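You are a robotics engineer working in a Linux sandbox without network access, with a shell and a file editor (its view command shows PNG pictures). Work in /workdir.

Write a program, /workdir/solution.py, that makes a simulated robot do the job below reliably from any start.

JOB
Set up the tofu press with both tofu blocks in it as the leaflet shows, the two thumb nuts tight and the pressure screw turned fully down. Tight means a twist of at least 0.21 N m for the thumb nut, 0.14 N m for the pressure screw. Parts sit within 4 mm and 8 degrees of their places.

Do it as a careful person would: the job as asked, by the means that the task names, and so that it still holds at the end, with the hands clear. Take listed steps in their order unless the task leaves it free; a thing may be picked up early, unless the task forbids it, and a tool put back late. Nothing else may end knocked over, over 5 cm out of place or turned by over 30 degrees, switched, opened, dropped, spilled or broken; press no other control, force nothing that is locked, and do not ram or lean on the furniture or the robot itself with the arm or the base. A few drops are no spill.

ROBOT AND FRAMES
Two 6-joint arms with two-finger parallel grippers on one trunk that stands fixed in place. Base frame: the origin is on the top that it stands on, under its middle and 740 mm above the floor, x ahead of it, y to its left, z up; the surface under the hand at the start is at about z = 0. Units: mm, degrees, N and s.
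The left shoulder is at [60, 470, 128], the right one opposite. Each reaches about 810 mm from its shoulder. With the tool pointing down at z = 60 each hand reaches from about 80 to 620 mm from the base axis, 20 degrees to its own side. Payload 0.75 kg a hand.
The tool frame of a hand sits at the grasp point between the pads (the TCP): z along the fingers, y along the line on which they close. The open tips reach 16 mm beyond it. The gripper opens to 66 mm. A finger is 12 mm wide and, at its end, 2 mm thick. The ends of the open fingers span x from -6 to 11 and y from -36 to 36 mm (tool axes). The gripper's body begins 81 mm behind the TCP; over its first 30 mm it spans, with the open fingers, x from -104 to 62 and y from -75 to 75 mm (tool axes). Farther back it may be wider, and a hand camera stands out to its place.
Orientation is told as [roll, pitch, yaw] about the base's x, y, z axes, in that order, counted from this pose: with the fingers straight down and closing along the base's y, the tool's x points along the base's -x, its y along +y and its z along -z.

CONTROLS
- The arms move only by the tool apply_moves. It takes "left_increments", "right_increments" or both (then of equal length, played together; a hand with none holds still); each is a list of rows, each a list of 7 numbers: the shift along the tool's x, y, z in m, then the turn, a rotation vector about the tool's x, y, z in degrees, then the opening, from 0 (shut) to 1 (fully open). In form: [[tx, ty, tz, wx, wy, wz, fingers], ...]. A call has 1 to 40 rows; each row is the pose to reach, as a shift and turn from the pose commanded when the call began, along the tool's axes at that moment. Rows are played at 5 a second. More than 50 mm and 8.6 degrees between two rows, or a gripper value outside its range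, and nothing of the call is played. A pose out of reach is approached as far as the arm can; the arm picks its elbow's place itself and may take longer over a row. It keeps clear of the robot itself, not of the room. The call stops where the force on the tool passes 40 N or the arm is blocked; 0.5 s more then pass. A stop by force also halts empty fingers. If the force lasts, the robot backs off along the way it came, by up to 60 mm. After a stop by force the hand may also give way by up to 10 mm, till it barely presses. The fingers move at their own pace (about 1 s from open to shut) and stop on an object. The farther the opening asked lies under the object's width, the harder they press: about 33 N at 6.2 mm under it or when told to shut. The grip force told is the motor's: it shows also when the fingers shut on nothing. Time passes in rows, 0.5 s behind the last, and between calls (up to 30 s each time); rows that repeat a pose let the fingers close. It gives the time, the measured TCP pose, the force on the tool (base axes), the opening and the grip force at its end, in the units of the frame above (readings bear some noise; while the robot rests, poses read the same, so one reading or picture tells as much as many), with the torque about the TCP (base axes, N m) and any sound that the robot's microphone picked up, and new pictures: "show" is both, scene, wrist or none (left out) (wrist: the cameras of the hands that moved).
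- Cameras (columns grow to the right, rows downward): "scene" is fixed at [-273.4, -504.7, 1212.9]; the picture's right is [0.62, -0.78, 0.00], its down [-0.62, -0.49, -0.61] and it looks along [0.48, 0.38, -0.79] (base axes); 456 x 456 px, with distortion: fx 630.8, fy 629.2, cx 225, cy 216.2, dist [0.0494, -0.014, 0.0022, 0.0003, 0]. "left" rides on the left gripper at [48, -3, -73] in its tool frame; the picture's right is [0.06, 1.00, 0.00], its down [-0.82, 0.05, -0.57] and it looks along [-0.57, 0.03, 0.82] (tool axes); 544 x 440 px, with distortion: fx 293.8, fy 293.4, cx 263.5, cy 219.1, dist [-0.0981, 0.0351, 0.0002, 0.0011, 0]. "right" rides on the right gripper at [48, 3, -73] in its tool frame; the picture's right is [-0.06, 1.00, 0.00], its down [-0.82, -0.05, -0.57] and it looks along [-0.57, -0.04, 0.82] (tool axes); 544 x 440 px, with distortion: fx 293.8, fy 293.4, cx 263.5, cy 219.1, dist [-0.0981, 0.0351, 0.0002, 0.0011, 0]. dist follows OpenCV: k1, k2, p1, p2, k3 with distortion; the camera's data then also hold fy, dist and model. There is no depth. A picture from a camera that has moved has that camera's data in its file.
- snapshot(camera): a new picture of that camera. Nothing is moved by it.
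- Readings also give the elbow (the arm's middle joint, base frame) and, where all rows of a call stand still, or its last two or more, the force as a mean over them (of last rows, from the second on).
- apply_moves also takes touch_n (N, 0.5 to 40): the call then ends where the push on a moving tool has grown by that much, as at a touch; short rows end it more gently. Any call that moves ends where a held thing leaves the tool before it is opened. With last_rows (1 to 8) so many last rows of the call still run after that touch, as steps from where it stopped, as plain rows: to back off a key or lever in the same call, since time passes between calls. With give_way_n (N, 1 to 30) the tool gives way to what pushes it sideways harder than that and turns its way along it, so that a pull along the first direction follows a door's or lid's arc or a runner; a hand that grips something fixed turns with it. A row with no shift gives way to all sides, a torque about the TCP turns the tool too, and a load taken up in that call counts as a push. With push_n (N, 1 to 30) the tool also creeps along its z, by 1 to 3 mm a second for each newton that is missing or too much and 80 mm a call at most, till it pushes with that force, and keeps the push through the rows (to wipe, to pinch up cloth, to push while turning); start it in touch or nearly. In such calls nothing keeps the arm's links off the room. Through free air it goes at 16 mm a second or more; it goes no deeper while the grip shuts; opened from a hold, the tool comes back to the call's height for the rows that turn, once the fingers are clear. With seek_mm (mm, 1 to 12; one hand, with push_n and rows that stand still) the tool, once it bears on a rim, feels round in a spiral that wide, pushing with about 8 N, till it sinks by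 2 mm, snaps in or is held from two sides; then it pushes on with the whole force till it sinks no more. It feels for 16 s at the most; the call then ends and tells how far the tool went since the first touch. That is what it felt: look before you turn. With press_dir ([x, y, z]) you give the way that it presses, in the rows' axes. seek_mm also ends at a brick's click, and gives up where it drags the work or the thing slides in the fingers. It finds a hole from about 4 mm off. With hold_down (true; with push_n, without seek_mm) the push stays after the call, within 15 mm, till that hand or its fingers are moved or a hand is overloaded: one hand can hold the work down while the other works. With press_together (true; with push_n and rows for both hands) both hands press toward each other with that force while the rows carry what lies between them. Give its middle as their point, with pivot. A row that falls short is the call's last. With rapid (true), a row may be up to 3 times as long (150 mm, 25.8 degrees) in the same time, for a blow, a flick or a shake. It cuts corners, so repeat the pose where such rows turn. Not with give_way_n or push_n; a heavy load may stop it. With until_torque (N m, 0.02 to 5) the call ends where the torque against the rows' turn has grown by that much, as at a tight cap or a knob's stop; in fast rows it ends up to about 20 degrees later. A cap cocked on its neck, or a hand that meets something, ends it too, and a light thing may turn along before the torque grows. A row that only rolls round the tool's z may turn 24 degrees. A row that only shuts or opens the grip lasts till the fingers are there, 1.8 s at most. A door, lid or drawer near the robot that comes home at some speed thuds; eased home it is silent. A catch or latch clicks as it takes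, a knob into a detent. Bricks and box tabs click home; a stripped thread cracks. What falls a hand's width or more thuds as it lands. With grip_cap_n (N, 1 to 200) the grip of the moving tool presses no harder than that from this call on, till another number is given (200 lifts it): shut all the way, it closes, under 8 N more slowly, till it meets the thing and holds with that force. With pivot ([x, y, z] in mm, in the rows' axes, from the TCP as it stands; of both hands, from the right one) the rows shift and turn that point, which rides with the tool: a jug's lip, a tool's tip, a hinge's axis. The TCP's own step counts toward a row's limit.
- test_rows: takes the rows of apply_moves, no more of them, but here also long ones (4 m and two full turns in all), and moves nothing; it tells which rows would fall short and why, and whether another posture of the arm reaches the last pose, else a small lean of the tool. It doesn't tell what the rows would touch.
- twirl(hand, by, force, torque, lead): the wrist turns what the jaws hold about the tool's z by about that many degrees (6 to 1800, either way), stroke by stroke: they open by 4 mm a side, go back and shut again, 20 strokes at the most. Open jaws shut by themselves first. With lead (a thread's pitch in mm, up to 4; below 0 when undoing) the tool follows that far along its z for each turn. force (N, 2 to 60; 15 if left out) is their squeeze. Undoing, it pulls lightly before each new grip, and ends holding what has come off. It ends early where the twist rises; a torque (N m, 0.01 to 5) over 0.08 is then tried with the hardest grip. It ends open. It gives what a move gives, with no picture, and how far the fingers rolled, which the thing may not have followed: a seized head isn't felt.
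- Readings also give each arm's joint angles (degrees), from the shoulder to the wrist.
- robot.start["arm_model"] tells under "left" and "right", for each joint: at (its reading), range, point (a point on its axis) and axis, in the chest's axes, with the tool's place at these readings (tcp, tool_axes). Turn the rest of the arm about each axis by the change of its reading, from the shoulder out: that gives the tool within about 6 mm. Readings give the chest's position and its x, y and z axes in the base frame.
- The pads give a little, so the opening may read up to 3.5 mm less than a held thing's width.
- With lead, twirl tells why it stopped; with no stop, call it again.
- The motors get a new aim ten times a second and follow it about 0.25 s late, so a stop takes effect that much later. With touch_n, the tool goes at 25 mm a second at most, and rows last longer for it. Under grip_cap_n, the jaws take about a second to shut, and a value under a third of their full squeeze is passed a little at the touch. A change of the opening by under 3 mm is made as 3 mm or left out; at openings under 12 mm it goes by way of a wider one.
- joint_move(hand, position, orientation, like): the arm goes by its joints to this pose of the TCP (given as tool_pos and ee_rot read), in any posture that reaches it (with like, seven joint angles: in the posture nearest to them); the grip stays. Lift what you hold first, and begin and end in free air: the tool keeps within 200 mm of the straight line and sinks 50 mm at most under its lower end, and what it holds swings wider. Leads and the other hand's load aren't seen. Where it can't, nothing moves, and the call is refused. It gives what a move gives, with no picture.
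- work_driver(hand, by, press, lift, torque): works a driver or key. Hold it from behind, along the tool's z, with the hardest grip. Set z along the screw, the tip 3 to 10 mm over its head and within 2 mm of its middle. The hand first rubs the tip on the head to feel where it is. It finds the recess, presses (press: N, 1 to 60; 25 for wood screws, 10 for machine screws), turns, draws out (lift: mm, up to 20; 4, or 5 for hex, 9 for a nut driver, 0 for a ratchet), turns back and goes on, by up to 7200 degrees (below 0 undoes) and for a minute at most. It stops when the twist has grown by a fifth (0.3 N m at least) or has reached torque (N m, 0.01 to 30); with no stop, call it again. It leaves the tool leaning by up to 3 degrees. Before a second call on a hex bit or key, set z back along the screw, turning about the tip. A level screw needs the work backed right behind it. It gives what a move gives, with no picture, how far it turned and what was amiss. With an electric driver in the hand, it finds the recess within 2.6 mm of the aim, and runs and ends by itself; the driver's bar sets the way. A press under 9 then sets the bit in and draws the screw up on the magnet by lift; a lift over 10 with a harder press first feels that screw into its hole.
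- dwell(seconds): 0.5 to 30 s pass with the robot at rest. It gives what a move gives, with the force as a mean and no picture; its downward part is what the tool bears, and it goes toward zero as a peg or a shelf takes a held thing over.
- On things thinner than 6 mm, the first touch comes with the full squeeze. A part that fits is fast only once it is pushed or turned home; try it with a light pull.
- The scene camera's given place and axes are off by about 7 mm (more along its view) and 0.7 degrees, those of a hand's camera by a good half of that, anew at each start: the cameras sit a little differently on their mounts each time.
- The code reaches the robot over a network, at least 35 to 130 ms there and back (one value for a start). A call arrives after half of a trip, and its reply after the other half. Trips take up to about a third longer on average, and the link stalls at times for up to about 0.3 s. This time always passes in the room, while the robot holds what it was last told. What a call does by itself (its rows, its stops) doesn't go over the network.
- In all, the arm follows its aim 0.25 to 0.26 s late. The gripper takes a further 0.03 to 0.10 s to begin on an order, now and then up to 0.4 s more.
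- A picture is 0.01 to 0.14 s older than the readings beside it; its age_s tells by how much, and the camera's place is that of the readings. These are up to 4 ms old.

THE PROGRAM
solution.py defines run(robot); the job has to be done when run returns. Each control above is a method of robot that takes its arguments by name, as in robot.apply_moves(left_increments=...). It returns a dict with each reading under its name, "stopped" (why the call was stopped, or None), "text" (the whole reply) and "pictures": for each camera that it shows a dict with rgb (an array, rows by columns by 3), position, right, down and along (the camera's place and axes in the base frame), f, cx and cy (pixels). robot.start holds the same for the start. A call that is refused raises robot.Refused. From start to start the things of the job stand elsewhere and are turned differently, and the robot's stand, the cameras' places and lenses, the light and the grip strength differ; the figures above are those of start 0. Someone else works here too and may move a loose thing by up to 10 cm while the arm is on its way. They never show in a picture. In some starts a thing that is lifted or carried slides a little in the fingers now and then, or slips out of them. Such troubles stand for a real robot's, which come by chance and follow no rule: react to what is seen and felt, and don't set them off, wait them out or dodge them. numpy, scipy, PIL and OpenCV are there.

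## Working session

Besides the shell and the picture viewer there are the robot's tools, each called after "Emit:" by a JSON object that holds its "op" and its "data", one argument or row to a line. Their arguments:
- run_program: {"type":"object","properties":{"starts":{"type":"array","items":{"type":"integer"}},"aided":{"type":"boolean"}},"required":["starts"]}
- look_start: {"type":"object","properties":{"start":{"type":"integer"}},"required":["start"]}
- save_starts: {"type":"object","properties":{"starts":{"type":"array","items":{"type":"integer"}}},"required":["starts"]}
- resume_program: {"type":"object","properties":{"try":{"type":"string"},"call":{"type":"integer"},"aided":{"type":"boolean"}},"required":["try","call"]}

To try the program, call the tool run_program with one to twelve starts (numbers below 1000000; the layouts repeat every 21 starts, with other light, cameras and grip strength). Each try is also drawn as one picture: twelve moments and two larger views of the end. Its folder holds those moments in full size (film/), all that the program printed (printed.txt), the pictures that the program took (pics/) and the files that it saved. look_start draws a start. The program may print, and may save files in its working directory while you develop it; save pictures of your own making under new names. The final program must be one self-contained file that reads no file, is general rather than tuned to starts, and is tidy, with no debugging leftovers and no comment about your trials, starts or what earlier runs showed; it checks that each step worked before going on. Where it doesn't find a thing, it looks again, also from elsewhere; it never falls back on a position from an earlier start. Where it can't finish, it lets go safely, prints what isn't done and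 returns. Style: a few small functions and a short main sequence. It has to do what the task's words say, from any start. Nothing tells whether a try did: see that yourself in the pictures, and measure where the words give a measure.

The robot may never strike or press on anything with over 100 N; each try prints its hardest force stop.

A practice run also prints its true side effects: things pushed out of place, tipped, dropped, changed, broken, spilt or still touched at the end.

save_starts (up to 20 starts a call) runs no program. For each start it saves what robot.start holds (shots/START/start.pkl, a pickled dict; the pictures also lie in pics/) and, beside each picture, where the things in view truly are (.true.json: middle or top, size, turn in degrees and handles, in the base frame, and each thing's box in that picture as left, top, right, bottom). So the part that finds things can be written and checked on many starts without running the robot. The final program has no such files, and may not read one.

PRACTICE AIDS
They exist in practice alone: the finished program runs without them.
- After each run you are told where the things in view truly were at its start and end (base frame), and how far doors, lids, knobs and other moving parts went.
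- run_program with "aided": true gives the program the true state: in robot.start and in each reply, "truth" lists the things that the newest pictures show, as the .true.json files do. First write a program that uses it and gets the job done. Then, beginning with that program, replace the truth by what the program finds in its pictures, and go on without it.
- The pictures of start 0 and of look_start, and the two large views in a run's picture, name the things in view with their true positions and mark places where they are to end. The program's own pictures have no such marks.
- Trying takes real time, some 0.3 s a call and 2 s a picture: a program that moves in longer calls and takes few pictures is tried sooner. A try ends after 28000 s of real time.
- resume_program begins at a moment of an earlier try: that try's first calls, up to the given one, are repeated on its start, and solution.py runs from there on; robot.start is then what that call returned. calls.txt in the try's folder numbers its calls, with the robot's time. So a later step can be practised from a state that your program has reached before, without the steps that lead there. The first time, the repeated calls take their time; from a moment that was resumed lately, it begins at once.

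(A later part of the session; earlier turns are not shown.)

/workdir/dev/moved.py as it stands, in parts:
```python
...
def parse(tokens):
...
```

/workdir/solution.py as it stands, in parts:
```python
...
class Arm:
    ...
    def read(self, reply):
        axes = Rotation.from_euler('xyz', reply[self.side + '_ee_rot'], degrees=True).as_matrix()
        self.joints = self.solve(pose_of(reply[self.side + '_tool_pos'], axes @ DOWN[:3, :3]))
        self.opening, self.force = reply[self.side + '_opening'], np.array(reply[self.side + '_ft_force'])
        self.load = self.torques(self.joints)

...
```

```bash
cd /workdir; cat src/c_arm.py src/e_job.py
```

```text
# ---------------------------------------------------------------- the arms

DOWN = twist(ry=180)
LINKS = np.array([[0, 0, 0], [0, 0, 0], [59.55, 0, 300], [0, 0, 200], [0, 0, 100], [0, 0, 104.7]])
AXES = np.eye(3)[[2, 1, 1, 2, 1, 2]]
WRIST, FULL = 199.75, 66.
SPAN = 602.  # from shoulder to wrist; a straighter arm doesn't follow its command
MASSES = ((1, [10, 0, 200], .8), (2, [0, 0, 130], .32), (3, [0, 0, 60], .41),
          (4, [0, 0, 40], .12), (5, [-22, 0, 10], .65))
LIMITS = np.array([[-170, -100, 8, -165, 12, -168], [170, 66, 172, 165, 122, 168]])
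GIVE = np.array([.49, .16, .25, .5, .3, 1.])
FRICTION = np.array([.22, .58, .34, .06, .06, .27])
STILL = np.array([.015, .02, .025, .05, .04, .08])
STRAY = np.array([.8, .8, 1., .15, .15, .15])


class Failed(Exception):
    """A step didn't work out."""


def pose_of(position, axes):
    pose = np.eye(4)
    pose[:3, :3], pose[:3, 3] = Rotation.from_matrix(axes).as_matrix(), position
    return pose


class Arm:
    """One arm: its kinematics with the errors learnt so far, its motion and its camera."""

    def __init__(self, robot, side, belief):
        self.robot, self.side, self.belief = robot, side, belief
        self.shoulder = np.array([60., 470. if side == 'left' else -470., 128.])
        self.bias = belief.add([.5, .6, .7, 1.5, 1.5, 3, 1, 1, 2])
        self.stray = belief.add(STRAY)
        self.seat = belief.add([.3, .15, .3, .25, .25, .25])
        self.sag = belief.add([.01, .01, .01, 1., 1., .01])
        self.index = np.r_[self.bias, self.stray, self.seat, self.sag]
        self.read(robot.start)
        picture = robot.start['pictures'][side]
        self.given = inv(self.chain(self.joints)[-1]) @ self.place_of(picture)
        self.mount = View(picture).find_mount(self.given, self.opening)
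        self.looked, self.ways, self.held, self.hold = self.pose(), np.zeros(6), None, None
        self.command, self.grip = self.lead(self.joints), FULL

    @staticmethod
    def place_of(picture):
        return pose_of(picture['position'], np.c_[picture['right'], picture['down'], picture['along']])

    def chain(self, joints):
        frames = [twist(*self.shoulder)]
        for link, axis, angle in zip(LINKS, AXES, joints):
            frames.append(frames[-1] @ twist(*link, *axis * angle))
        return frames[1:] + [frames[-1] @ twist(z=WRIST - LINKS[5, 2])]

    def solve(self, pose, longest=np.inf):
        """Joint angles of a pose of the tool, stretching the arm no farther than longest."""
        wrist = pose[:3, 3] - WRIST * pose[:3, 2] - self.shoulder
        span, upper, lower = min(norm(wrist), longest), norm(LINKS[2]), 300.
        slope = np.arccos(unit(wrist)[2])
        lift, drop = (np.arccos(np.clip((a * a + span * span - b * b) / (2 * a * span), -1, 1))
                      for a, b in ((upper, lower), (lower, upper)))
        waist, shoulder = np.arctan2(wrist[1], wrist[0]), slope - lift - np.arcsin(LINKS[2, 0] / upper)
        forearm = Rotation.from_euler('ZY', [waist, slope + drop])
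        rolls = (forearm.inv() * Rotation.from_matrix(pose[:3, :3])).as_euler('ZYZ')
        return np.degrees([waist, shoulder, slope + drop - shoulder, *rolls])

    def pose(self, mean=None):
        """Where the tool truly is."""
        mean = self.belief.mean if mean is None else mean
        pose = self.chain(self.joints + mean[self.bias[:6]] + mean[self.sag] * self.load)[-1]
        pose[:3, :3] = twist(*mean[self.stray])[:3, :3] @ pose[:3, :3]
        pose[:3, 3] += mean[self.bias[6:]] + mean[self.stray[:3]]
        return pose

    def camera(self, mean=None):
        mean = self.belief.mean if mean is None else mean
        return self.pose(mean) @ twist(z=TIP) @ twist(*mean[self.seat]) @ twist(z=-TIP) @ self.mount

    def read(self, reply):
        axes = Rotation.from_euler('xyz', reply[self.side + '_ee_rot'], degrees=True).as_matrix()
        self.joints = self.solve(pose_of(reply[self.side + '_tool_pos'], axes @ DOWN[:3, :3]))
        self.opening, self.force = reply[self.side + '_opening'], np.array(reply[self.side + '_ft_force'])
        self.load = self.torques(self.joints)

    def look(self):
        picture = self.robot.snapshot(camera=self.side)['pictures'][self.side]
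        self.joints = self.solve(self.place_of(picture) @ inv(self.given))
        way = norm(between(self.looked, self.pose()))
        self.belief.forget(self.stray, STRAY, .98 * np.exp(-way / 500))
        self.looked = self.pose()
        view = View(picture)
        view.mask_fingers(self.mount, self.opening)
        view.balance_colour()
        return view

    def aim(self, goal):
        """The joint readings at which the tool is truly at goal."""
        mean, goal = self.belief.mean, goal.copy()
        goal[:3, 3] -= mean[self.bias[6:]] + mean[self.stray[:3]]
        goal[:3, :3] = twist(*mean[self.stray])[:3, :3].T @ goal[:3, :3]
        joints = self.solve(goal, SPAN) - mean[self.bias[:6]]
        return joints - mean[self.sag] * self.torques(joints)

    def reaches(self, goal, span=592):
        joints = self.aim(goal)
        return (norm(goal[:3, 3] - WRIST * goal[:3, 2] - self.shoulder) < span
                and (LIMITS[0] < joints).all() and (joints < LIMITS[1]).all())

    def torques(self, joints):
        """What the joints bear of the arm's own weight, in N m."""
        frames, torque = np.array(self.chain(joints)), np.zeros(6)
        axes = np.einsum('kij,kj->ki', frames[:6, :3, :3], AXES)
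        for last, at, mass in MASSES:
            levers = apply(frames[last], np.array(at, float)) - frames[:6, :3, 3]
            torque += (levers[:, 1] * axes[:, 0] - levers[:, 0] * axes[:, 1]) * mass * .00981 * (np.arange(6) <= last)
        return torque

    def lead(self, joints):
        """The command that holds these joint angles against weight and friction."""
        return np.clip(joints + GIVE * self.torques(joints) + FRICTION * self.ways, LIMITS[0] - 2, LIMITS[1] + 2)

    def line(self, start, end, step):
        """Joint angles along a straight line of the tool that starts and ends gently."""
        a, b = self.chain(start)[-1], self.chain(end)[-1]
        turns = [self.chain(start + (end - start) * s)[-1] for s in np.linspace(0, 1, 7)]
        turn = max(norm(between(one, two)[3:]) for one, two in zip(turns, turns[1:])) * 6
        rows = int(1 + 1.5 * max(norm(between(a, b)[:3]) / step, turn / 7))
        path = []
        for s in np.linspace(0, 1, rows + 1)[1:]:
            s = s * s * (3 - 2 * s)
            pose = self.chain(start + (end - start) * s)[-1]
            pose[:3, 3] = a[:3, 3] + (b - a)[:3, 3] * s
            path.append(self.solve(pose, SPAN))
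        return path

    def paced(self, commands):
        """These commands with others in between wherever a step is too long for one row."""
        paced = [self.command]
        for command in commands:
            step = between(self.chain(paced[-1])[-1], self.chain(command)[-1])
            paced += list(np.linspace(paced[-1], command, 2 + int(max(norm(step[:3]) / 48, norm(step[3:]) / 8)))[1:])
        return paced[1:]

    def rows(self, commands):
        origin = self.chain(self.command)[-1]
        return [between(origin, self.chain(row)[-1]) for row in commands]

    def ask(self, control, rows, **options):
        rows = [[*map(float, row / np.repeat([1000, 1], 3)), min(self.grip / FULL, 1)] for row in rows]
        try:
            return control(**{self.side + '_increments': rows}, **options)
        except self.robot.Refused as why:
            raise Failed(f'the {self.side} arm refused to move: {why}')

    def allows(self, goal):
        """Asks the robot whether the arm comes down to goal without meeting its own body."""
        above = self.aim(twist(z=60) @ goal)
        path = [*np.linspace(self.joints, above, 2 + int(abs(above - self.joints).max() / 60))[1:], self.aim(goal)]
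        verdict = self.ask(self.robot.test_rows, self.rows(map(self.lead, path)))['text']
        return 'fall short' not in verdict or 'stretched' in verdict

    def play(self, rows, command, harmless='torque', **options):
        reply = self.ask(self.robot.apply_moves, rows, **options)
        self.read(reply)
        why = 'out of reach' if 'out of reach' in reply['text'] else reply['stopped']
        self.command = self.joints.copy() if why else command
        if why and harmless not in why:
            raise Failed(f'the {self.side} arm was stopped: {why}')
        return reply

    def move(self, *goals, step=40., free=True, extra=0.):
        """Moves through the goals; free says that the tool touches nothing as it starts."""
        if free:
            self.command, self.ways = self.lead(self.joints), np.zeros(6)
        path, commands = [self.joints], []
        for goal in goals:
            path += self.line(path[-1], self.aim(goal), step)
        if len(goals) == 1 and abs(path[-1] - path[0]).max() > 170:
            raise Failed(f'the {self.side} wrist would have to swing round')
        last = self.joints
        for joints in path[1:] + path[-1:]:
            moves = abs(joints - last) > STILL
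            self.ways, last = np.where(moves, np.sign(joints - last), self.ways), np.where(moves, joints, last)
            commands.append(self.lead(last) + extra)
        commands = self.paced(commands)
        for first in range(0, len(commands), 40):
            batch = commands[first:first + 40]
            self.play(self.rows(batch), batch[-1])

    def miss(self, goal, point):
        return apply(goal, point) - apply(self.pose(), point)

    def steer(self, goal, point, way, step):
        """Takes a step along way while the wrist, whose joints stick least, keeps the point on course."""
        tool, miss = self.pose(), self.miss(goal, point)
        wrist = apply(tool, -WRIST * UP)
        lever = apply(tool, point) - wrist
        aside = miss - way * (miss @ lever) / (way @ lever)
        turn = np.degrees(np.cross(lever, aside)) / (lever @ lever) + tool[:3, 2] * between(tool, goal)[5]
        swung = twist(*wrist, *turn) @ twist(*-wrist) @ tool
        if norm(between(swung, goal)[3:5]) > 1.2 and miss @ way > 12:
            swung, aside = twist(*-way * (miss @ way)) @ goal, 0 * aside
        self.move(twist(*way * (step - aside @ way)) @ swung if step else swung)

    def glide(self, goal, point=ORIGIN, way=-UP, hardest=11.):
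        """Brings a point of the tool along way to its goal in short steps; false if it is held up."""
        lag = push = 0.
        while (left := self.miss(goal, point) @ way) > 1.2 and push < hardest and lag < (4.5 if push > 3.8 else 12):
            step = max(left / np.ceil(left / 5), 2.2) + (push < 3.8) * min(lag, left) / 2
            self.steer(goal, point, way, step)
            lag, push = max(.85 * lag + step - left + self.miss(goal, point) @ way - .5, 0), -self.force @ way
        return left < 2

    def roll(self, angle, step=24., **options):
        """Turns the last joint to this reading."""
        by = angle - self.command[5]
        rows = np.linspace(0, by, int(abs(by) / step) + 2)[1:, None] * np.eye(6)[5]
        self.ways[5] = np.sign(by)
        return self.play(rows, self.command + rows[-1], **options)

    def fingers(self, opening, **options):
        self.grip = float(np.clip(opening, 0, FULL))
        self.play(np.zeros((2, 6)), self.command, 'left the tool', **options)

# ---------------------------------------------------------------- the job

MIDDLE = ((300, 30), (230, -20), (380, 60))
TRAYS = {'left': ((350, 320), (430, 300), (260, 320), (350, 200), (350, 430)),
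         'right': ((350, -270), (450, -250), (230, -230), (400, -370), (420, -140), (150, -200))}
POST_GOALS = np.array([[147., -10], [330.7, -20]])


class Bench:
    def __init__(self, robot):
        belief = Belief()
        self.left, self.right = Arm(robot, 'left', belief), Arm(robot, 'right', belief)
        self.base, self.pan, self.mold, self.plate, self.bar, self.screw, self.holder = (
            Part(belief, *kind) for kind in (
                ('base', BASE), ('drip pan', PAN), ('mold', MOLD), ('pressing plate', PLATE),
                ('cross bar', BAR), ('pressure screw', SCREW), ('screw holder', HOLDER)))
        self.tofus, self.washers, self.nuts = (
            [Part(belief, *kind), Part(belief, *kind)] for kind in (
                ('tofu block', TOFU), ('washer', WASHER), ('thumb nut', NUT)))
        self.working = None
        self.stock = {self.left: [self.pan, self.mold, *self.tofus],
                      self.right: [self.plate, self.bar, *self.washers, *self.nuts, self.screw, self.holder]}


def study_base(arm, base, rolls):
    """Looks at the base from several sides, which also teaches the arm's errors."""
    locate(arm, base, MIDDLE)
    for roll in rolls:
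        travel(arm, viewpoint(arm, base.pose()[:2, 3], 215, roll), 200)
        check_base(arm, base)


def check_base(arm, base):
    if not see(arm, base)[0]:
        base.lose()
        raise Failed('the base is not where it was')


def posts_of(base):
    posts = apply(base.pose(), np.array([[-POST, 0, 0], [POST, 0, 0]]))[:, :2]
    return min(posts, posts[::-1], key=lambda pair: norm(pair - POST_GOALS, axis=1).sum())


def drag_post(arm, base, which):
    post = posts_of(base)[which]
    way = heading((post + POST_GOALS[which]) / 2 - arm.shoulder[:2])
    lean = twist(z=84, rz=way) @ twist(ry=-22) @ DOWN @ twist(-2, 0, -8)
    travel(arm, twist(*post, 95) @ lean, 200)
    check_base(arm, base)
    post = posts_of(base)[which]
    arm.grip = 40
    arm.move(twist(*post, 75) @ lean)
    arm.move(twist(*post, 14) @ lean, step=20)
    arm.glide(twist(*post) @ lean)
    squeeze(arm, 200)
    if arm.opening > 9:
        goal, extra = twist(*POST_GOALS[which]) @ lean, np.zeros(6)
        for _ in range(6):
            arm.move(goal, step=12, free=False, extra=extra)
            if norm((arm.pose() - goal)[:2, 3]) < 3:
                break
            extra += .75 * (arm.aim(goal) - arm.joints)
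        arm.move(arm.pose(), free=False)
    arm.fingers(40)
    arm.fingers(FULL)
    base.put(twist(*((arm.pose() @ inv(lean))[:2, 3] - post) / 2) @ base.pose())
    base.lose()
    arm.move(twist(z=100) @ arm.pose())
    locate(arm, base, MIDDLE)


def draw_base_near(arm, base, tolerance):
    """Drags the base by its posts to where both arms reach it from above."""
    which = 0
    for _ in range(10):
        misses = norm(posts_of(base) - POST_GOALS, axis=1)
        if misses.max() < tolerance:
            return
        which = which if misses[which] > 6 else 1 - which
        drag_post(arm, base, which)
        which = 1 - which
    raise Failed('the base could not be drawn within reach')


def turn_to(bench, arm):
    """Makes this arm the one that works at the base, with the other one out of its way."""
    if not (bench.base.known and bench.working):
        bench.working = None
        for one in (bench.right, bench.left):
            put_back(one)
        park(bench.right)
        study_base(bench.left, bench.base, (70, -50))
        if bench.bar.carrier is not bench.base:
            draw_base_near(bench.left, bench.base, 35 if bench.pan.carrier is bench.base else 9)
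        bench.working = bench.left
    if bench.working is not arm:
        park(bench.working)
        study_base(arm, bench.base, (0, 80, -60))
        bench.working = arm


def fetch(bench, arm, part, place, hold=None):
    if not part.known:
        try:
            locate(arm, part, TRAYS[arm.side] + MIDDLE, bench.stock[arm])
        except Failed:
            seek_on_press(arm, part, place)
    if arm.held is not part:
        take(arm, part, hold or GRIPS[part.shape])


def fetch_screw(bench, arm, place):
    """Takes the screw by its head, laying it somewhere else first if the hand has no room for that."""
    put_back(arm)
    if bench.screw.known:
        bench.screw.lose()
    try:
        fetch(bench, arm, bench.screw, place)
    except Cramped:
        lay_handily(arm, bench.screw, [part.taken_with[:2, 3] for part in (bench.plate, bench.bar)])
        fetch(bench, arm, bench.screw, place, STEEPLY)


def stack(bench, arm, part, place, drop=0.):
    turn_to(bench, arm)
    if not fell_home(arm, part, place):
        fetch(bench, arm, part, place)
        confirm(arm, part, insert(arm, place, drop))


def fasten(bench, part, place, torque):
    arm = bench.right
    turn_to(bench, arm)
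    if not part.known or part is arm.held or norm((part.pose() - seated(place))[:2, 3]) > 5:
        if part.shape is NUT:
            fetch(bench, arm, part, place)
            start_nut(arm, place)
        else:
            fetch_screw(bench, arm, place)
            insert(arm, place, 7)
    tighten(arm, part, place, torque)


def steps(b):
    """The steps of the leaflet, each with its name."""
    on_base, in_mold = partial(Place, [b.base], b.base), partial(Place, [b.base, b.mold], b.mold)
    on_stud, on_bar = (partial(Place, [b.base, b.bar], carrier) for carrier in (b.base, b.bar))
    left, right = partial(stack, b, b.left), partial(stack, b, b.right)
    return [
        ('base', lambda: turn_to(b, b.left)),
        ('drip pan', lambda: left(b.pan, on_base(twist(z=BED), 9))),
        ('mold', lambda: left(b.mold, on_base(twist(z=BED + PAN_FLOOR), 15))),
        ('first tofu block', lambda: left(b.tofus[0], in_mold(twist(26, 0, MOLD_FLOOR), 54), 10)),
        ('second tofu block', lambda: left(b.tofus[1], in_mold(twist(-26, 0, MOLD_FLOOR), 54), 10)),
        ('pressing plate', lambda: right(b.plate, in_mold(twist(z=MOLD_FLOOR + 40), 14))),
        ('cross bar', lambda: right(b.bar, on_base(twist(z=SHOULDER), 28.5))),
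        ('first washer', lambda: right(b.washers[0], on_stud(twist(POST, 0, SHOULDER + 16.6), 12.5), 4)),
        ('second washer', lambda: right(b.washers[1], on_stud(twist(-POST, 0, SHOULDER + 16.6), 12.5), 4)),
        ('first nut', lambda: fasten(b, b.nuts[0], on_bar(twist(POST, 0, 20), 8.5), .21)),
        ('second nut', lambda: fasten(b, b.nuts[1], on_bar(twist(-POST, 0, 20), 8.5), .21)),
        ('pressure screw', lambda: fasten(b, b.screw, on_bar(twist(z=42.5), 23), .14)),
    ]


def recover(arm):
    """Gets the hand clear, keeping a part only if it is still seen in the fingers."""
    if arm.held is None:
        arm.fingers(arm.opening + 12)
    if arm.pose()[2, 3] < 220:
        arm.move(twist(z=50) @ arm.pose(), step=15)
    if arm.held and not (grips(arm) and see(arm, arm.held)[0]):
        put_back(arm)


def review(bench):
    """Takes a fresh look at the press as far as it stands."""
    arm, base = bench.working, bench.base
    if arm and arm.held is None and base.known:
        arm.grip = FULL
        travel(arm, viewpoint(arm, base.pose()[:2, 3], 230), 200)
        base.loosen(1)
        check_base(arm, base)
        see(arm, bench.mold, bench.bar)


def succeeds(name, action, *arguments):
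    try:
        action(*arguments)
    except Failed as why:
        print(f'{name}: {why}')
        return False
    return True


def manage(bench, name, step):
    for _ in range(10):
        if succeeds(name, step):
            return True
        for arm in (bench.left, bench.right):
            succeeds(name, recover, arm)
        succeeds(name, review, bench)
    return False


def withdraw(arm):
    put_back(arm)
    arm.fingers(FULL)
    park(arm)


def run(robot):
    bench = Bench(robot)
    to_do = steps(bench)
    while to_do and manage(bench, *to_do[0]):
        del to_do[0]
    for arm in (bench.left, bench.right):
        succeeds('withdrawing', withdraw, arm)
    print('Not done: ' + ', '.join(name for name, _ in to_do) if to_do else 'The tofu press is set up.')
```

```bash
cd /workdir; cat src/[a-e]_*.py > solution.py; python3 dev/unused.py solution.py; python3 -c "import ast;ast.parse(open('solution.py').read())"; wc solution.py; cp solution.py dev/final_v2.py; cat src/a_geometry.py src/b_vision.py
```

```text
once: ['run']
119 1510
 1510  8796 70917 solution.py
"""Sets up the tofu press: pan, mold, tofu, plate, bar, washers, nuts, screw.

The wrist cameras match the edges of known shapes; one Kalman filter holds the
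poses of the parts together with the errors of the arms. Units: mm, degrees, N.
"""
from collections import namedtuple
from copy import copy
from functools import lru_cache, partial
from itertools import product

import cv2
import numpy as np
from numpy.linalg import inv, norm
from scipy.spatial.transform import Rotation

RANDOM = np.random.default_rng(1)
ORIGIN, UP = np.zeros(3), np.array([0, 0, 1.])


# ---------------------------------------------------------------- geometry

def twist(x=0., y=0., z=0., rx=0., ry=0., rz=0.):
    """The pose with this shift and this rotation vector."""
    pose = np.eye(4)
    pose[:3, :3] = cv2.Rodrigues(np.radians([rx, ry, rz], dtype=float))[0]
    pose[:3, 3] = x, y, z
    return pose


def twists(vectors):
    poses = np.tile(np.eye(4), (len(vectors), 1, 1))
    poses[:, :3, :3] = Rotation.from_rotvec(vectors[:, 3:], degrees=True).as_matrix()
    poses[:, :3, 3] = vectors[:, :3]
    return poses


def between(a, b):
    """Shift and rotation vector that lead from pose a to pose b, in a's axes."""
    step = inv(a) @ b
    return np.r_[step[:3, 3], Rotation.from_matrix(step[:3, :3]).as_rotvec(degrees=True)]


def apply(pose, points):
    return points @ pose[..., :3, :3].swapaxes(-1, -2) + (
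        pose[:3, 3] if pose.ndim == 2 else pose[:, None, :3, 3])


def unit(vectors):
    return vectors / np.maximum(norm(vectors, axis=-1, keepdims=True), 1e-9)


def heading(vector):
    return np.degrees(np.arctan2(vector[1], vector[0]))


def rect(length, width, x=0., y=0.):
    return np.array([[-1, -1], [1, -1], [1, 1], [-1, 1]]) * [length / 2, width / 2] + [x, y]


def ring(diameter, x=0., corners=20):
    angles = np.arange(corners) * 2 * np.pi / corners
    return np.c_[np.cos(angles), np.sin(angles)] * diameter / 2 + [x, 0]


Prism = namedtuple('Prism', 'outline low high shine', defaults=[0])
Rim = namedtuple('Rim', 'outline height shine', defaults=[0])
Sight = namedtuple('Sight', 'points tangents doubts spots colour')


def walls(length, width, thick, low, high):
    ends = [rect(thick, width, x=s * (length - thick) / 2) for s in (1, -1)]
    sides = [rect(length - 2 * thick, thick, y=s * (width - thick) / 2) for s in (1, -1)]
    return [Prism(outline, low, high) for outline in ends + sides]


def sides_of(outline):
    """Start, end and outward normal of each side of an outline."""
    ahead = np.roll(outline, -1, 0)
    return outline, ahead, unit(np.cross(np.c_[ahead - outline, np.zeros(len(outline))], UP))


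class Shape:
    """A body of upright prisms with rims drawn on it.

    Shine is 1 for what looks brighter than its surroundings and -1 for what looks darker.
    Rounding grows the prisms by that radius; blur is how far the seen edges stray.
    """

    def __init__(self, prisms, rims=(), colour=None, rounding=0., blur=.12, outlined=True):
        edges, self.solids = [], []
        for outline, low, high, shine in prisms:
            _, ahead, sides = sides_of(outline)
            self.solids.append(np.r_[np.c_[sides, (sides[:, :2] * outline).sum(1)],
                                     [[0, 0, 1, high], [0, 0, -1, -low]]])
            for a, b, side, last in zip(outline, ahead, sides, np.roll(sides, 1, 0)):
                edges += [([*a, high], [*b, high], side, UP, side, shine),
                          ([*a, low], [*b, low], side, -UP, -UP, min(shine, 0)),
                          ([*a, low], [*a, high], side, last, 0 * UP, min(shine, 0))]
        plain = len(edges)
        edges += [([*a, height], [*b, height], UP, UP, shine * side, 0)
                  for outline, height, shine in rims for a, b, side in zip(*sides_of(outline))]
        starts, ends, first, second, shades, shines = map(np.array, zip(*edges))
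        counts = np.ceil(norm(ends - starts, axis=1) / 4).astype(int)
        edge = np.repeat(np.arange(len(edges)), counts)
        along = np.concatenate([(np.arange(n) + .5) / n for n in counts])
        points = starts[edge] + (ends - starts)[edge] * along[:, None]
        touched = sum((points @ s[:, :3].T - s[:, 3]).max(1) < .05 for s in self.solids)
        keep = (touched < 2) & outlined | (edge >= plain)
        self.points, edge = points[keep], edge[keep]
        self.tangents, self.faces = unit(ends - starts)[edge], (first[edge], second[edge])
        self.shades, self.shines = shades[edge], shines[edge]
        self.creased = ((first * second).sum(1)[edge] < .6) & (not rounding) | (edge >= plain)
        self.radius = norm(self.points[:, :2], axis=1).max()
        outline, _, high, _ = prisms[0]
        spots = np.r_[outline, (outline + np.roll(outline, 1, 0)) / 2][::len(outline) // 4]
        self.spots = np.c_[np.r_[.55 * spots, .8 * spots], np.full(2 * len(spots), high)]
        self.colour, self.rounding, self.blur = colour, rounding, blur

    def in_shade(self):
        """The same body with nothing assumed about its colour and brightness."""
        twin = copy(self)
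        twin.shades, twin.shines, twin.spots = 0 * self.shades, 0 * self.shines, self.spots[:0]
        return twin

    def hides(self, eye, points):
        hidden = np.zeros(len(points), bool)
        for solid in self.solids:
            slope = (points - eye) @ solid[:, :3].T
            cut = solid[:, 3] + .7 * self.rounding - .15 - solid[:, :3] @ eye
            cut = cut / np.where(slope == 0, 1e-9, slope)
            hidden |= (np.where(slope < 0, cut, 0).max(1, initial=0)
                       < np.where(slope >= 0, cut, 1).min(1, initial=1))
        return hidden

    def distance(self, points):
        return np.min([(points @ s[:, :3].T - s[:, 3]).max(1) for s in self.solids], 0) - self.rounding

    def seen_from(self, pose, covers=()):
        """What a camera sees of the body at this pose in it, among other (shape, pose) pairs.

        The tangents run so that the brighter side is the same for all; doubt 1 means either side.
        """
        eye, spots = inv(pose)[:3, 3], self.spots
        a, b = (((eye - self.points) * face).sum(1) > 0 for face in self.faces)
        across = unit(np.cross(self.points - eye, self.tangents))
        outward = np.sign((across * sum(self.faces)).sum(1))
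        darker = np.where(a == b, (across * self.shades).sum(1), outward * self.shines)
        points = self.points + self.rounding * outward[:, None] * across
        index = np.flatnonzero((a != b) | (a & b & self.creased))
        index = index[~self.hides(eye, points[index])]
        for shape, where in covers:
            eye, into = inv(where)[:3, 3], inv(where) @ pose
            index = index[~shape.hides(eye, apply(into, points[index]))]
            spots = spots[~shape.hides(eye, apply(into, spots))]
        tangents = self.tangents * np.where(darker < 0, -1, 1)[:, None]
        return Sight(points[index], tangents[index], np.where(darker, .15, 1)[index], spots, self.colour)


# ---------------------------------------------------------------- the parts

POST, SHOULDER, STUD_TOP, BED = 92., 112.5, 141., 21.6
PAN_FLOOR, MOLD_FLOOR = 4.4, 8.

# A colour is the mean and the spread of log green, log red/green and log blue/green.
BASE = Shape(
    [Prism(rect(230, 130), 3, BED, -1)]
    + [prism for s in (1, -1) for prism in (
        Prism(ring(15, s * POST), BED, SHOULDER), Prism(ring(8, s * POST, 14), SHOULDER, STUD_TOP - 1.3),
        Prism(rect(69, 4.7, y=s * 45.6), BED, BED + 9, 1),
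        Prism(rect(4.7, 43, x=s * 67.6), BED, BED + 9, 1))],
    colour=[[4.84, .01, -.03], [.2, .05, .06]])
PAN = Shape([Prism(rect(123, 79), 0, 2)] + walls(127.5, 83.5, 2, 0, 19.3),
            [Rim(rect(125.7, 81.7), 19.6, 1), Rim(rect(123.2, 79.2), 19.6, -1), Rim(rect(120.5, 76), 3.6, 1)],
            colour=[[5.44, .02, -.04], [.25, .04, .05]], blur=.3, outlined=False)
MOLD = Shape(
    [Prism(rect(105, 61), 0, MOLD_FLOOR)] + walls(114, 70, 4.5, 0, 22) + walls(114, 70, 4.5, 22, 62)[:2]
    + [Prism(rect(length, 4.5, x, s * 32.75), 22, 62)
       for s in (1, -1) for x, length in ((0, 28), (45.25, 14.5), (-45.25, 14.5))],
    [Rim(rect(104.8, 60.8), MOLD_FLOOR, 1)], colour=[[4.94, -.2, -.23], [.3, .07, .1]])
PLATE = Shape([Prism(rect(101, 57.5), .3, 9.6), Prism(ring(25.1), 9.6, 29.6)],
              colour=[[5.22, .17, -.31], [.25, .04, .07]], blur=.25)
BAR = Shape([Prism(rect(216.2, 32), 0, 16.2)],
            [Rim(ring(9.6, POST), 16.2, -1), Rim(ring(9.6, -POST), 16.2, -1), Rim(ring(20.2), 16.4),
             Rim(ring(13.2), 16.4, -1)], colour=[[4.76, .23, -.28], [.25, .08, .13]])
WASHER = Shape([Prism(ring(24), 0, 4, 1)], [Rim(ring(8.8), 4, -1)],
               colour=[[5.4, .03, -.07], [.25, .04, .06]])
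NUT = Shape([Prism(ring(30.3, corners=12), 5, 16), Prism(ring(15), 0, 5)], [Rim(ring(8.8), 16)],
            colour=[[5., .21, -.9], [.35, .11, .35]])
SCREW = Shape([Prism(ring(37.4), -7, 7, -1), Prism(ring(16.3), -14.5, -7, -1), Prism(ring(9.3), -49, -14.5)],
              colour=[[4.03, .09, -.16], [.35, .09, .11]], rounding=.5, blur=.7)
HOLDER = Shape([Prism(rect(44.4, 44.4), 0, 26)], [Rim(ring(14.9), 26, -1)],
               colour=[[4.9, .26, -.58], [.3, .07, .13]], blur=.25)
HAND = Shape([Prism(rect(166, 150, x=-21), -111, -81), Prism(rect(110, 110), -260, -111),
              Prism(rect(40, 44, x=50), -81, -60)])


@lru_cache(None)
def tofu_shape(width):
    return Shape([Prism(rect(43.7, width - 5.3), 2.5, 37.7, 1)],
                 colour=[[5.5, .03, -.1], [.2, .04, .06]], rounding=2.5, blur=.3)


TOFU = tofu_shape(55)

# A way to lie on the bench: the pose, its turns about the vertical, how uncertain it is, for a dark
# thing the diameter of a circle around it that is brighter, and a credit for edges that can't show.
LYING = (4, 4, 1.5, .3, .3, 5)
Rest = namedtuple('Rest', 'pose turns slack halo credit', defaults=[range(0, 180, 6), LYING, 0, 0])
RESTS = {
    BASE: [Rest(twist(), slack=(4, 4, .2, .1, .1, 4))],
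    WASHER: [Rest(twist(z=13), [0]), Rest(twist(z=3), [0])],
    NUT: [Rest(twist(z=4), range(0, 30, 8))],
    SCREW: [Rest(twist(z=22, ry=lean), range(0, 360, 12), (4, 4, 3.5, 7, 7, 7), 60) for lean in (90, 71)]
    + [Rest(twist(z=54), [0], (4, 4, 2.5, 1, 1, 1), 60),
       Rest(twist(z=9, ry=180), [0], (4, 4, 2.5, 1, 1, 1), 60, .07),
       Rest(twist(z=13, ry=168), range(0, 360, 45), (4, 4, 3.5, 7, 7, 1), 60, .05)]}


# ---------------------------------------------------------------- pictures

TIP, FINGER_TINT = 16.6, (.09, 0, -.18)
FINGER = np.array([[13.8, 16, -15.4], [7.4, 1.9, 16.6], [7.4, 0, 16.6],
                   [-2.4, -.1, 16.6], [-17.8, 4.2, -25.4]])


class View:
    """One picture of a wrist camera; poses are counted in the camera's axes."""

    def __init__(self, picture):
        self.image = (picture['rgb'].astype(np.float32) / 255) ** 2.2
        self.logs = np.log(cv2.GaussianBlur(picture['rgb'].astype(np.float32), (0, 0), .8) + 12)
        self.focal = np.array([picture['f'], picture.get('fy', picture['f'])])
        self.centre = np.array([picture['cx'], picture['cy']])
        self.lens = picture['dist']
        self.free = np.pad(np.ones(np.subtract(self.image.shape[:2], 8), np.uint8), 4)
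        self.maps = {}

    def pixels(self, points):
        depth = np.maximum(points[..., 2], 1e-3)
        x, y = points[..., 0] / depth, points[..., 1] / depth
        r = np.minimum(x * x + y * y, 4)
        k1, k2, p1, p2, k3 = self.lens
        scale = 1 + r * (k1 + r * (k2 + r * k3)) + 2 * (p1 * y + p2 * x)
        return np.stack([x * scale + p2 * r, y * scale + p1 * r], -1) * self.focal + self.centre

    def cells(self, points):
        pixels = np.clip(self.pixels(points) + .5, 0, np.subtract(self.free.shape[::-1], 1))
        return pixels[..., 1].astype(int), pixels[..., 0].astype(int)

    def mask_fingers(self, mount, opening):
        corners = np.r_[[FINGER[0] + [0, 70, 0]], FINGER, [1.6 * FINGER[4] - .6 * FINGER[3]]]
        outline = np.concatenate([np.linspace(a, b, 6) for a, b in zip(corners, corners[1:])])
        for side in (1, -1):
            pixels = self.pixels(apply(inv(mount), (outline + [0, opening / 2, 0]) * [1, side, 1]))
            pixels = np.r_[pixels, [[pixels[-1, 0], 2000], [pixels[0, 0], 2000]]].astype(np.int32)
            cv2.fillPoly(self.free, [pixels], 0)
            cv2.polylines(self.free, [pixels], True, 0, 7)

    def balance_colour(self):
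        """Takes out the cast that the masked fingers show."""
        red, green, blue = np.median(self.logs[self.free == 0], 0)
        self.logs -= np.clip(.8 * (np.array([red, green, blue]) - green - FINGER_TINT), -.1, .1)

    def edges_within(self, reach):
        if reach not in self.maps:
            disc = cv2.getStructuringElement(cv2.MORPH_ELLIPSE, (2 * reach + 1,) * 2)
            self.maps[reach] = (np.array([cv2.dilate(one, disc) for one in self.edges_within(0)])
                                if reach else self.edges())
        return self.maps[reach]

    def edges(self):
        """For sixteen directions, how surely such an edge runs through each pixel."""
        mean = self.logs.mean(2, keepdims=True)
        vivid = mean + 2.5 * (self.logs - mean)
        gx, gy = (cv2.Sobel(vivid, -1, *order, scale=1 / 8) for order in ((1, 0), (0, 1)))
        ways = 1j * gx - gy
        doubled, rising = (ways ** 2).mean(2), ways.mean(2)
        sure = self.free / (abs(doubled) + .025 ** 2) / (abs(doubled) + 1e-9)
        turns = np.exp(-1j * np.pi / 8 * np.arange(16)).astype(np.complex64)
        return np.uint8([255 * sure * np.maximum((doubled * turn ** 2).real, 0) ** 2
                         * ((rising * turn).real > 0) for turn in turns])

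    def brightness(self, points):
        return np.median(self.logs[..., 1][self.cells(points)], 1)

    def likeness(self, colour, points, unseen=0.):
        """How well the picture has this colour at each row of points, 0 to 1."""
        cells = self.cells(points)
        red, green, blue = np.moveaxis(self.logs[cells], -1, 0)
        off = (np.stack([green, red - green, blue - green], -1) - colour[0]) / colour[1]
        free = self.free[cells]
        return ((free / (1 + (off ** 2).sum(-1) / 6)).sum(1) + .75 * unseen) / (free.sum(1) + .75)

    def rate(self, sight, poses, reach, samples=150):
        """How well edges and colour fit the sight at each of these poses, 0 to 1."""
        thinned = slice(None, None, len(sight.points) // samples + 1)
        points = apply(poses, sight.points[thinned])
        ahead = sight.tangents[thinned] @ poses[:, :3, :3].swapaxes(1, 2)
        way = ahead[..., :2] * points[..., 2:] - points[..., :2] * ahead[..., 2:]
        bins = np.rint(np.arctan2(way[..., 1], way[..., 0]) * 8 / np.pi).astype(int)
        cells, maps = self.cells(points), self.edges_within(reach)
        edges = np.maximum(maps[(bins % 16, *cells)], maps[((bins + 8) % 16, *cells)] * sight.doubts[thinned])
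        free = self.free[cells]
        count = .85 * free.sum(1) + .15 * free.shape[1] + 1
        likeness = self.likeness(sight.colour, apply(poses, sight.spots), .6)
        return .7 * (edges * free).sum(1) / 255 / count + .3 * likeness

    def polish(self, shape, pose, spread, covers=()):
        """The best rating and pose near this pose; spread is a covariance of the search."""
        root = np.linalg.cholesky(spread + 1e-6 * np.eye(6)).T
        scale, best = self.focal[0] / norm(pose[:3, 3]), np.zeros(6)
        blur = np.sqrt(np.trace(spread[:3, :3])) * scale / 3
        for width in (1, .5, .25, .15, .08):
            steps = best + RANDOM.normal(size=(300, 6)) * width * (np.arange(300) > 0)[:, None]
            sight = shape.seen_from(pose @ twist(*best @ root), covers)
            ratings = self.rate(sight, pose @ twists(steps @ root), int(min(blur * width, 6)))
            best = steps[(ratings - .003 * (steps ** 2).sum(1)).argmax()]
        pose = pose @ twist(*best @ root)
        return self.rate(shape.seen_from(pose, covers), pose[None], 1 + int(1.6 * shape.blur * scale))[0], pose

    def edge_offsets(self, pixels, normals, doubts, reach):
        """Distance along each normal to the nearest clear edge, and that edge's contrast."""
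        steps = np.arange(-reach - 1, reach + 1.01, .5)
        line = pixels[:, None] + steps[:, None] * normals[:, None]
        profile = sum(cv2.remap(self.image, np.float32(line + k * normals[:, None, ::-1] * [1, -1]),
                                None, cv2.INTER_CUBIC, borderMode=cv2.BORDER_REPLICATE)
                      for k in (-1, 0, 1))
        change = profile[:, 2:] - profile[:, :-2]
        slope = norm(change, axis=2) * np.where(change.sum(2) > 0, 1, doubts[:, None] ** 2)
        before, peak, after, steps = slope[:, :-2], slope[:, 1:-1], slope[:, 2:], steps[2:-2]
        contrast = peak / (norm(profile[:, 2:-2], axis=2) + .1) * ((peak >= before) & (peak > after))
        best = (np.sqrt(contrast) * np.exp(-(steps / reach) ** 2)).argmax(1)
        before, peak, after, contrast = (a[np.arange(len(best)), best]
                                         for a in (before, peak, after, contrast))
        fine = (before - after) / np.minimum(before - 2 * peak + after, -1e-9)
        return steps[best] + np.clip(fine, -1, 1) / 4, contrast

    def fit(self, edges, blur, pose, expected, spread, reaches=(4, 3, 3, 3)):
        """Draws edges (points, tangents, doubts) onto those of the picture, starting at pose.

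        Gives the pose, the edges' information matrix and gradient there, and the share that fits.
        """
        (points, tangents, doubts), stiffness = edges, inv(spread)
        noise = np.hypot(.3, blur * self.focal[0] / apply(pose, points)[:, 2])
        for reach in reaches:
            pixels = self.pixels(apply(pose, points))
            normals = unit(self.pixels(apply(pose, points + .1 * tangents)) - pixels)[:, ::-1] * [1, -1]
            offsets, contrast = self.edge_offsets(pixels, normals, doubts, reach)
            moved = self.pixels(apply(pose @ twists(.01 * np.eye(6)), points))
            slopes = ((moved - pixels) * normals).sum(-1).T / .01
            clear = np.minimum(contrast / .08, 1) ** 2
            step, pull = np.zeros(6), stiffness @ between(pose, expected)
            for width in np.linspace(reach / 2, 0, 5):
                weights = clear / (1 + ((offsets - slopes @ step) / (noise + width)) ** 2)
                weighted = slopes.T * weights / noise ** 2 / (1 + weights.sum() / 20)
                step = np.linalg.solve(weighted @ slopes + stiffness, weighted @ offsets + pull)
            pose, offsets = pose @ twist(*step), offsets - slopes @ step
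        return pose, weighted @ slopes, weighted @ offsets, np.mean(clear * (abs(offsets) < noise + .7))

    def find_mount(self, given, opening):
        """The camera's true place on the hand, from the outline of the open fingers."""
        pieces = [(np.linspace(.92 * FINGER[a] + .08 * FINGER[b], FINGER[b], 10), FINGER[b] - FINGER[a])
                  for a, b in ((1, 0), (3, 4))]
        pieces.append((np.linspace(FINGER[2], FINGER[3], 7)[1:-1], FINGER[3] - FINGER[2]))
        points = np.concatenate([line for line, _ in pieces]) + [0, opening / 2, 0]
        tangents = unit(np.concatenate([0 * line + way for line, way in pieces]))
        points, tangents = (np.r_[a, a * [1, -1, 1]] for a in (points, tangents))
        shifts = np.array(list(product(range(-10, 11), range(-10, 11), range(-20, 21, 2))))
        placed = apply(inv(given), points) + shifts[:, None]
        outward = np.cross(placed.mean(0), tangents @ given[:3, :3])
        outward *= np.repeat([1, -1, -1, -1, 1, 1], [10, 10, 5] * 2)[:, None]
        inner, outer = (self.logs.mean(2)[self.cells(placed + s * .8 * unit(outward))] for s in (-1, 1))
        best = shifts[abs(np.clip(outer - inner, -.5, .5).sum(1)).argmax()]
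        spread = np.diag(np.repeat([5., .2], 3) ** 2)
        edges = points, tangents, np.ones(len(points))
        return inv(self.fit(edges, .05, twist(*best) @ inv(given), inv(given), spread, (6, 3, 2))[0])


# ---------------------------------------------------------------- what is known

Match = namedtuple('Match', 'share rating points fit plain', defaults=[0])
Find = namedtuple('Find', 'rating pose rest')


class Belief:
    """A Kalman filter over the small errors of the arms and of the parts' poses."""

    def __init__(self):
        self.mean, self.spread, self.parts = np.zeros(0), np.zeros((0, 0)), []

    def add(self, sigmas):
        index = len(self.mean) + np.arange(len(sigmas))
        self.mean, self.spread = np.pad(self.mean, (0, len(index))), np.pad(self.spread, (0, len(index)))
        self.forget(index, sigmas)
        return index

    def forget(self, index, sigmas, keep=0.):
        self.mean[index] *= keep
        self.spread[index] *= keep
        self.spread[:, index] *= keep
        self.spread[index, index] += (1 - keep ** 2) * np.square(sigmas)

    def slopes(self, function, mean, index):
        """A pose as a function of the errors, and its Jacobian."""
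        pose, jacobian = function(mean), np.zeros((6, len(mean)))
        for k in index:
            jacobian[:, k] = between(pose, function(mean + .01 * (np.arange(len(mean)) == k))) / .01
        return pose, jacobian

    def update(self, function, index, measured, information, gradient):
        mean = self.mean
        for _ in range(3):
            pose, jacobian = self.slopes(function, mean, index)
            gain = self.spread @ jacobian.T @ inv(np.eye(6) + information @ jacobian @ self.spread @ jacobian.T)
            off = between(measured, pose) + jacobian @ (self.mean - mean)
            mean = self.mean + gain @ (gradient - information @ off)
        spread = self.spread - gain @ information @ jacobian @ self.spread
        self.mean, self.spread = mean, (spread + spread.T) / 2


class Part:
    """A thing of the job: lying somewhere, held by an arm, or set on another part."""

    def __init__(self, belief, name, shape):
        self.belief, self.name, self.shape = belief, name, shape
        self.index, self.anchor, self.carrier = belief.add(np.ones(6)), None, None
        self.lost_at, self.taken_with, self.missed_with = None, None, []
        belief.parts.append(self)

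    def put(self, anchor, sigmas=None, carrier=None, slack=LYING):
        """Takes anchor as the pose on the carrier; slack is how it may shift there by mishap."""
        self.anchor, self.carrier, self.slack = anchor, carrier, np.array(slack, float)
        self.pivot = twist(z=TIP - 4) if isinstance(carrier, Arm) else twist(*anchor[:3, 3])
        self.belief.forget(self.index, self.slack if sigmas is None else sigmas)

    @property
    def known(self):
        return self.anchor is not None and (not isinstance(self.carrier, Part) or self.carrier.known)

    def lose(self):
        self.lost_at, self.anchor, self.carrier = self.pose(), None, None

    def loosen(self, share):
        self.belief.spread[self.index, self.index] += (share * self.slack) ** 2

    def indices(self):
        return np.r_[self.index, self.carrier.indices()] if isinstance(self.carrier, Part) else self.index

    def local(self, mean=None):
        errors = (self.belief.mean if mean is None else mean)[self.index]
        return self.pivot @ twist(*errors) @ inv(self.pivot) @ self.anchor

    def pose(self, mean=None):
        return self.carrier.pose(mean) @ self.local(mean) if self.carrier else self.local(mean)

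    def look(self):
        squeezed = self.shape is TOFU and isinstance(self.carrier, Arm)
        return tofu_shape(round(self.carrier.opening)) if squeezed else self.shape


def observe(arm, view, part):
    """Corrects the belief by the part's edges; tells how plainly it shows about where it was, 0 if not at all."""
    belief, index = arm.belief, np.r_[arm.index, part.indices()]
    covers = [(other.look(), inv(arm.camera()) @ other.pose()) for other in belief.parts
              if other.known and other is not part]

    def relative(mean):
        return inv(arm.camera(mean)) @ part.pose(mean)

    def match_as(shape, spread):
        rating, pose = view.polish(shape, expected, 2 * spread, covers)
        sight = shape.seen_from(pose, covers)
        shown = view.free[view.cells(apply(pose, sight.points))] > 0
        if shown.sum() < 10 or rating < .48:
            return Match(0, rating, shown.sum(), None)
        *fit, share = view.fit([values[shown] for values in sight[:3]], shape.blur, pose, expected, spread)
        return Match(share, rating, shown.sum(), fit)

    def match(spread):
        lit = match_as(part.look(), spread)
        shaded = match_as(part.look().in_shade(), spread) if lit.share < .75 else lit
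        return (shaded if shaded.share > max(lit.share + .1, .65) else lit)._replace(plain=lit.rating)

    def near(pose):
        return part is arm.held or norm(between(expected, pose)[:3]) < 12 + 2 * np.sqrt(np.trace(spread[:3, :3]))

    expected, jacobian = belief.slopes(relative, belief.mean, index)
    spread = jacobian @ belief.spread @ jacobian.T + 1e-4 * np.eye(6)
    slack = 4 * jacobian[:, part.index] * part.slack ** 2 @ jacobian[:, part.index].T
    best = match(spread)
    if best.share < .9:
        moved = match(spread + slack)
        clear = moved.share > .6 and moved.rating > .54 and moved.points > 20 and near(moved.fit[0])
        if clear and moved.share + moved.rating > best.share + best.rating + .1 + 4 / moved.points:
            best = moved
            part.loosen(2)
    if best.share <= .5:
        return 0
    belief.update(relative, index, *best.fit)
    return best.plain


def search(arm, view, shape, rest, middle, allowed):
    """The best rating and pose of a shape that rests in this way around middle, where allowed."""
    into, step = inv(arm.camera()), max(2.5, shape.radius / 9)
    grid = np.array(list(product(np.arange(-260, 260, step), repeat=2))) + middle
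    near = into @ twists(np.c_[grid, np.zeros((len(grid), 4))]) @ rest.pose
    spots, halo = apply(near, shape.spots), near[:, None, :3, 3] + np.pad(ring(rest.halo), ((0, 0), (0, 1)))
    stands_out = not rest.halo or view.brightness(halo) > view.brightness(spots) + .4
    grid = grid[allowed(grid) & stands_out & (view.likeness(shape.colour, spots) > .17)]
    reach = int(step * view.focal[0] / norm(apply(into, np.r_[middle, 0])) * .6 + .5)
    seeds = []
    for turn in rest.turns:
        poses = np.tile(twist(rz=turn) @ rest.pose, (len(grid), 1, 1))
        poses[:, :2, 3] += grid
        poses = into @ poses
        poses = poses[view.likeness(shape.colour, apply(poses, shape.spots)) > .25]
        if len(poses):
            ratings = np.concatenate([view.rate(shape.seen_from(some[len(some) // 2]), some, min(reach, 8), 60)
                                      for some in np.array_split(poses, len(poses) // 1500 + 1)])
            seeds += [(ratings[k], poses[k]) for k in np.argsort(-ratings)[:200 // len(rest.turns)]]
    picks = []
    for _, pose in sorted(seeds, key=lambda seed: -seed[0]):
        if all(norm(between(pose, other)) > 4 * step for other in picks) and len(picks) < 8:
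            picks.append(pose)
    spread = np.diag(np.square(rest.slack)) * (step / 5) ** 2
    finds = [Find(rating, inv(into) @ pose, rest)
             for rating, pose in (view.polish(shape, pose, spread) for pose in picks)]
    return max((find for find in finds if allowed(find.pose[None, :2, 3])[0]),
               key=lambda find: find.rating, default=Find(0, np.eye(4), rest))
```

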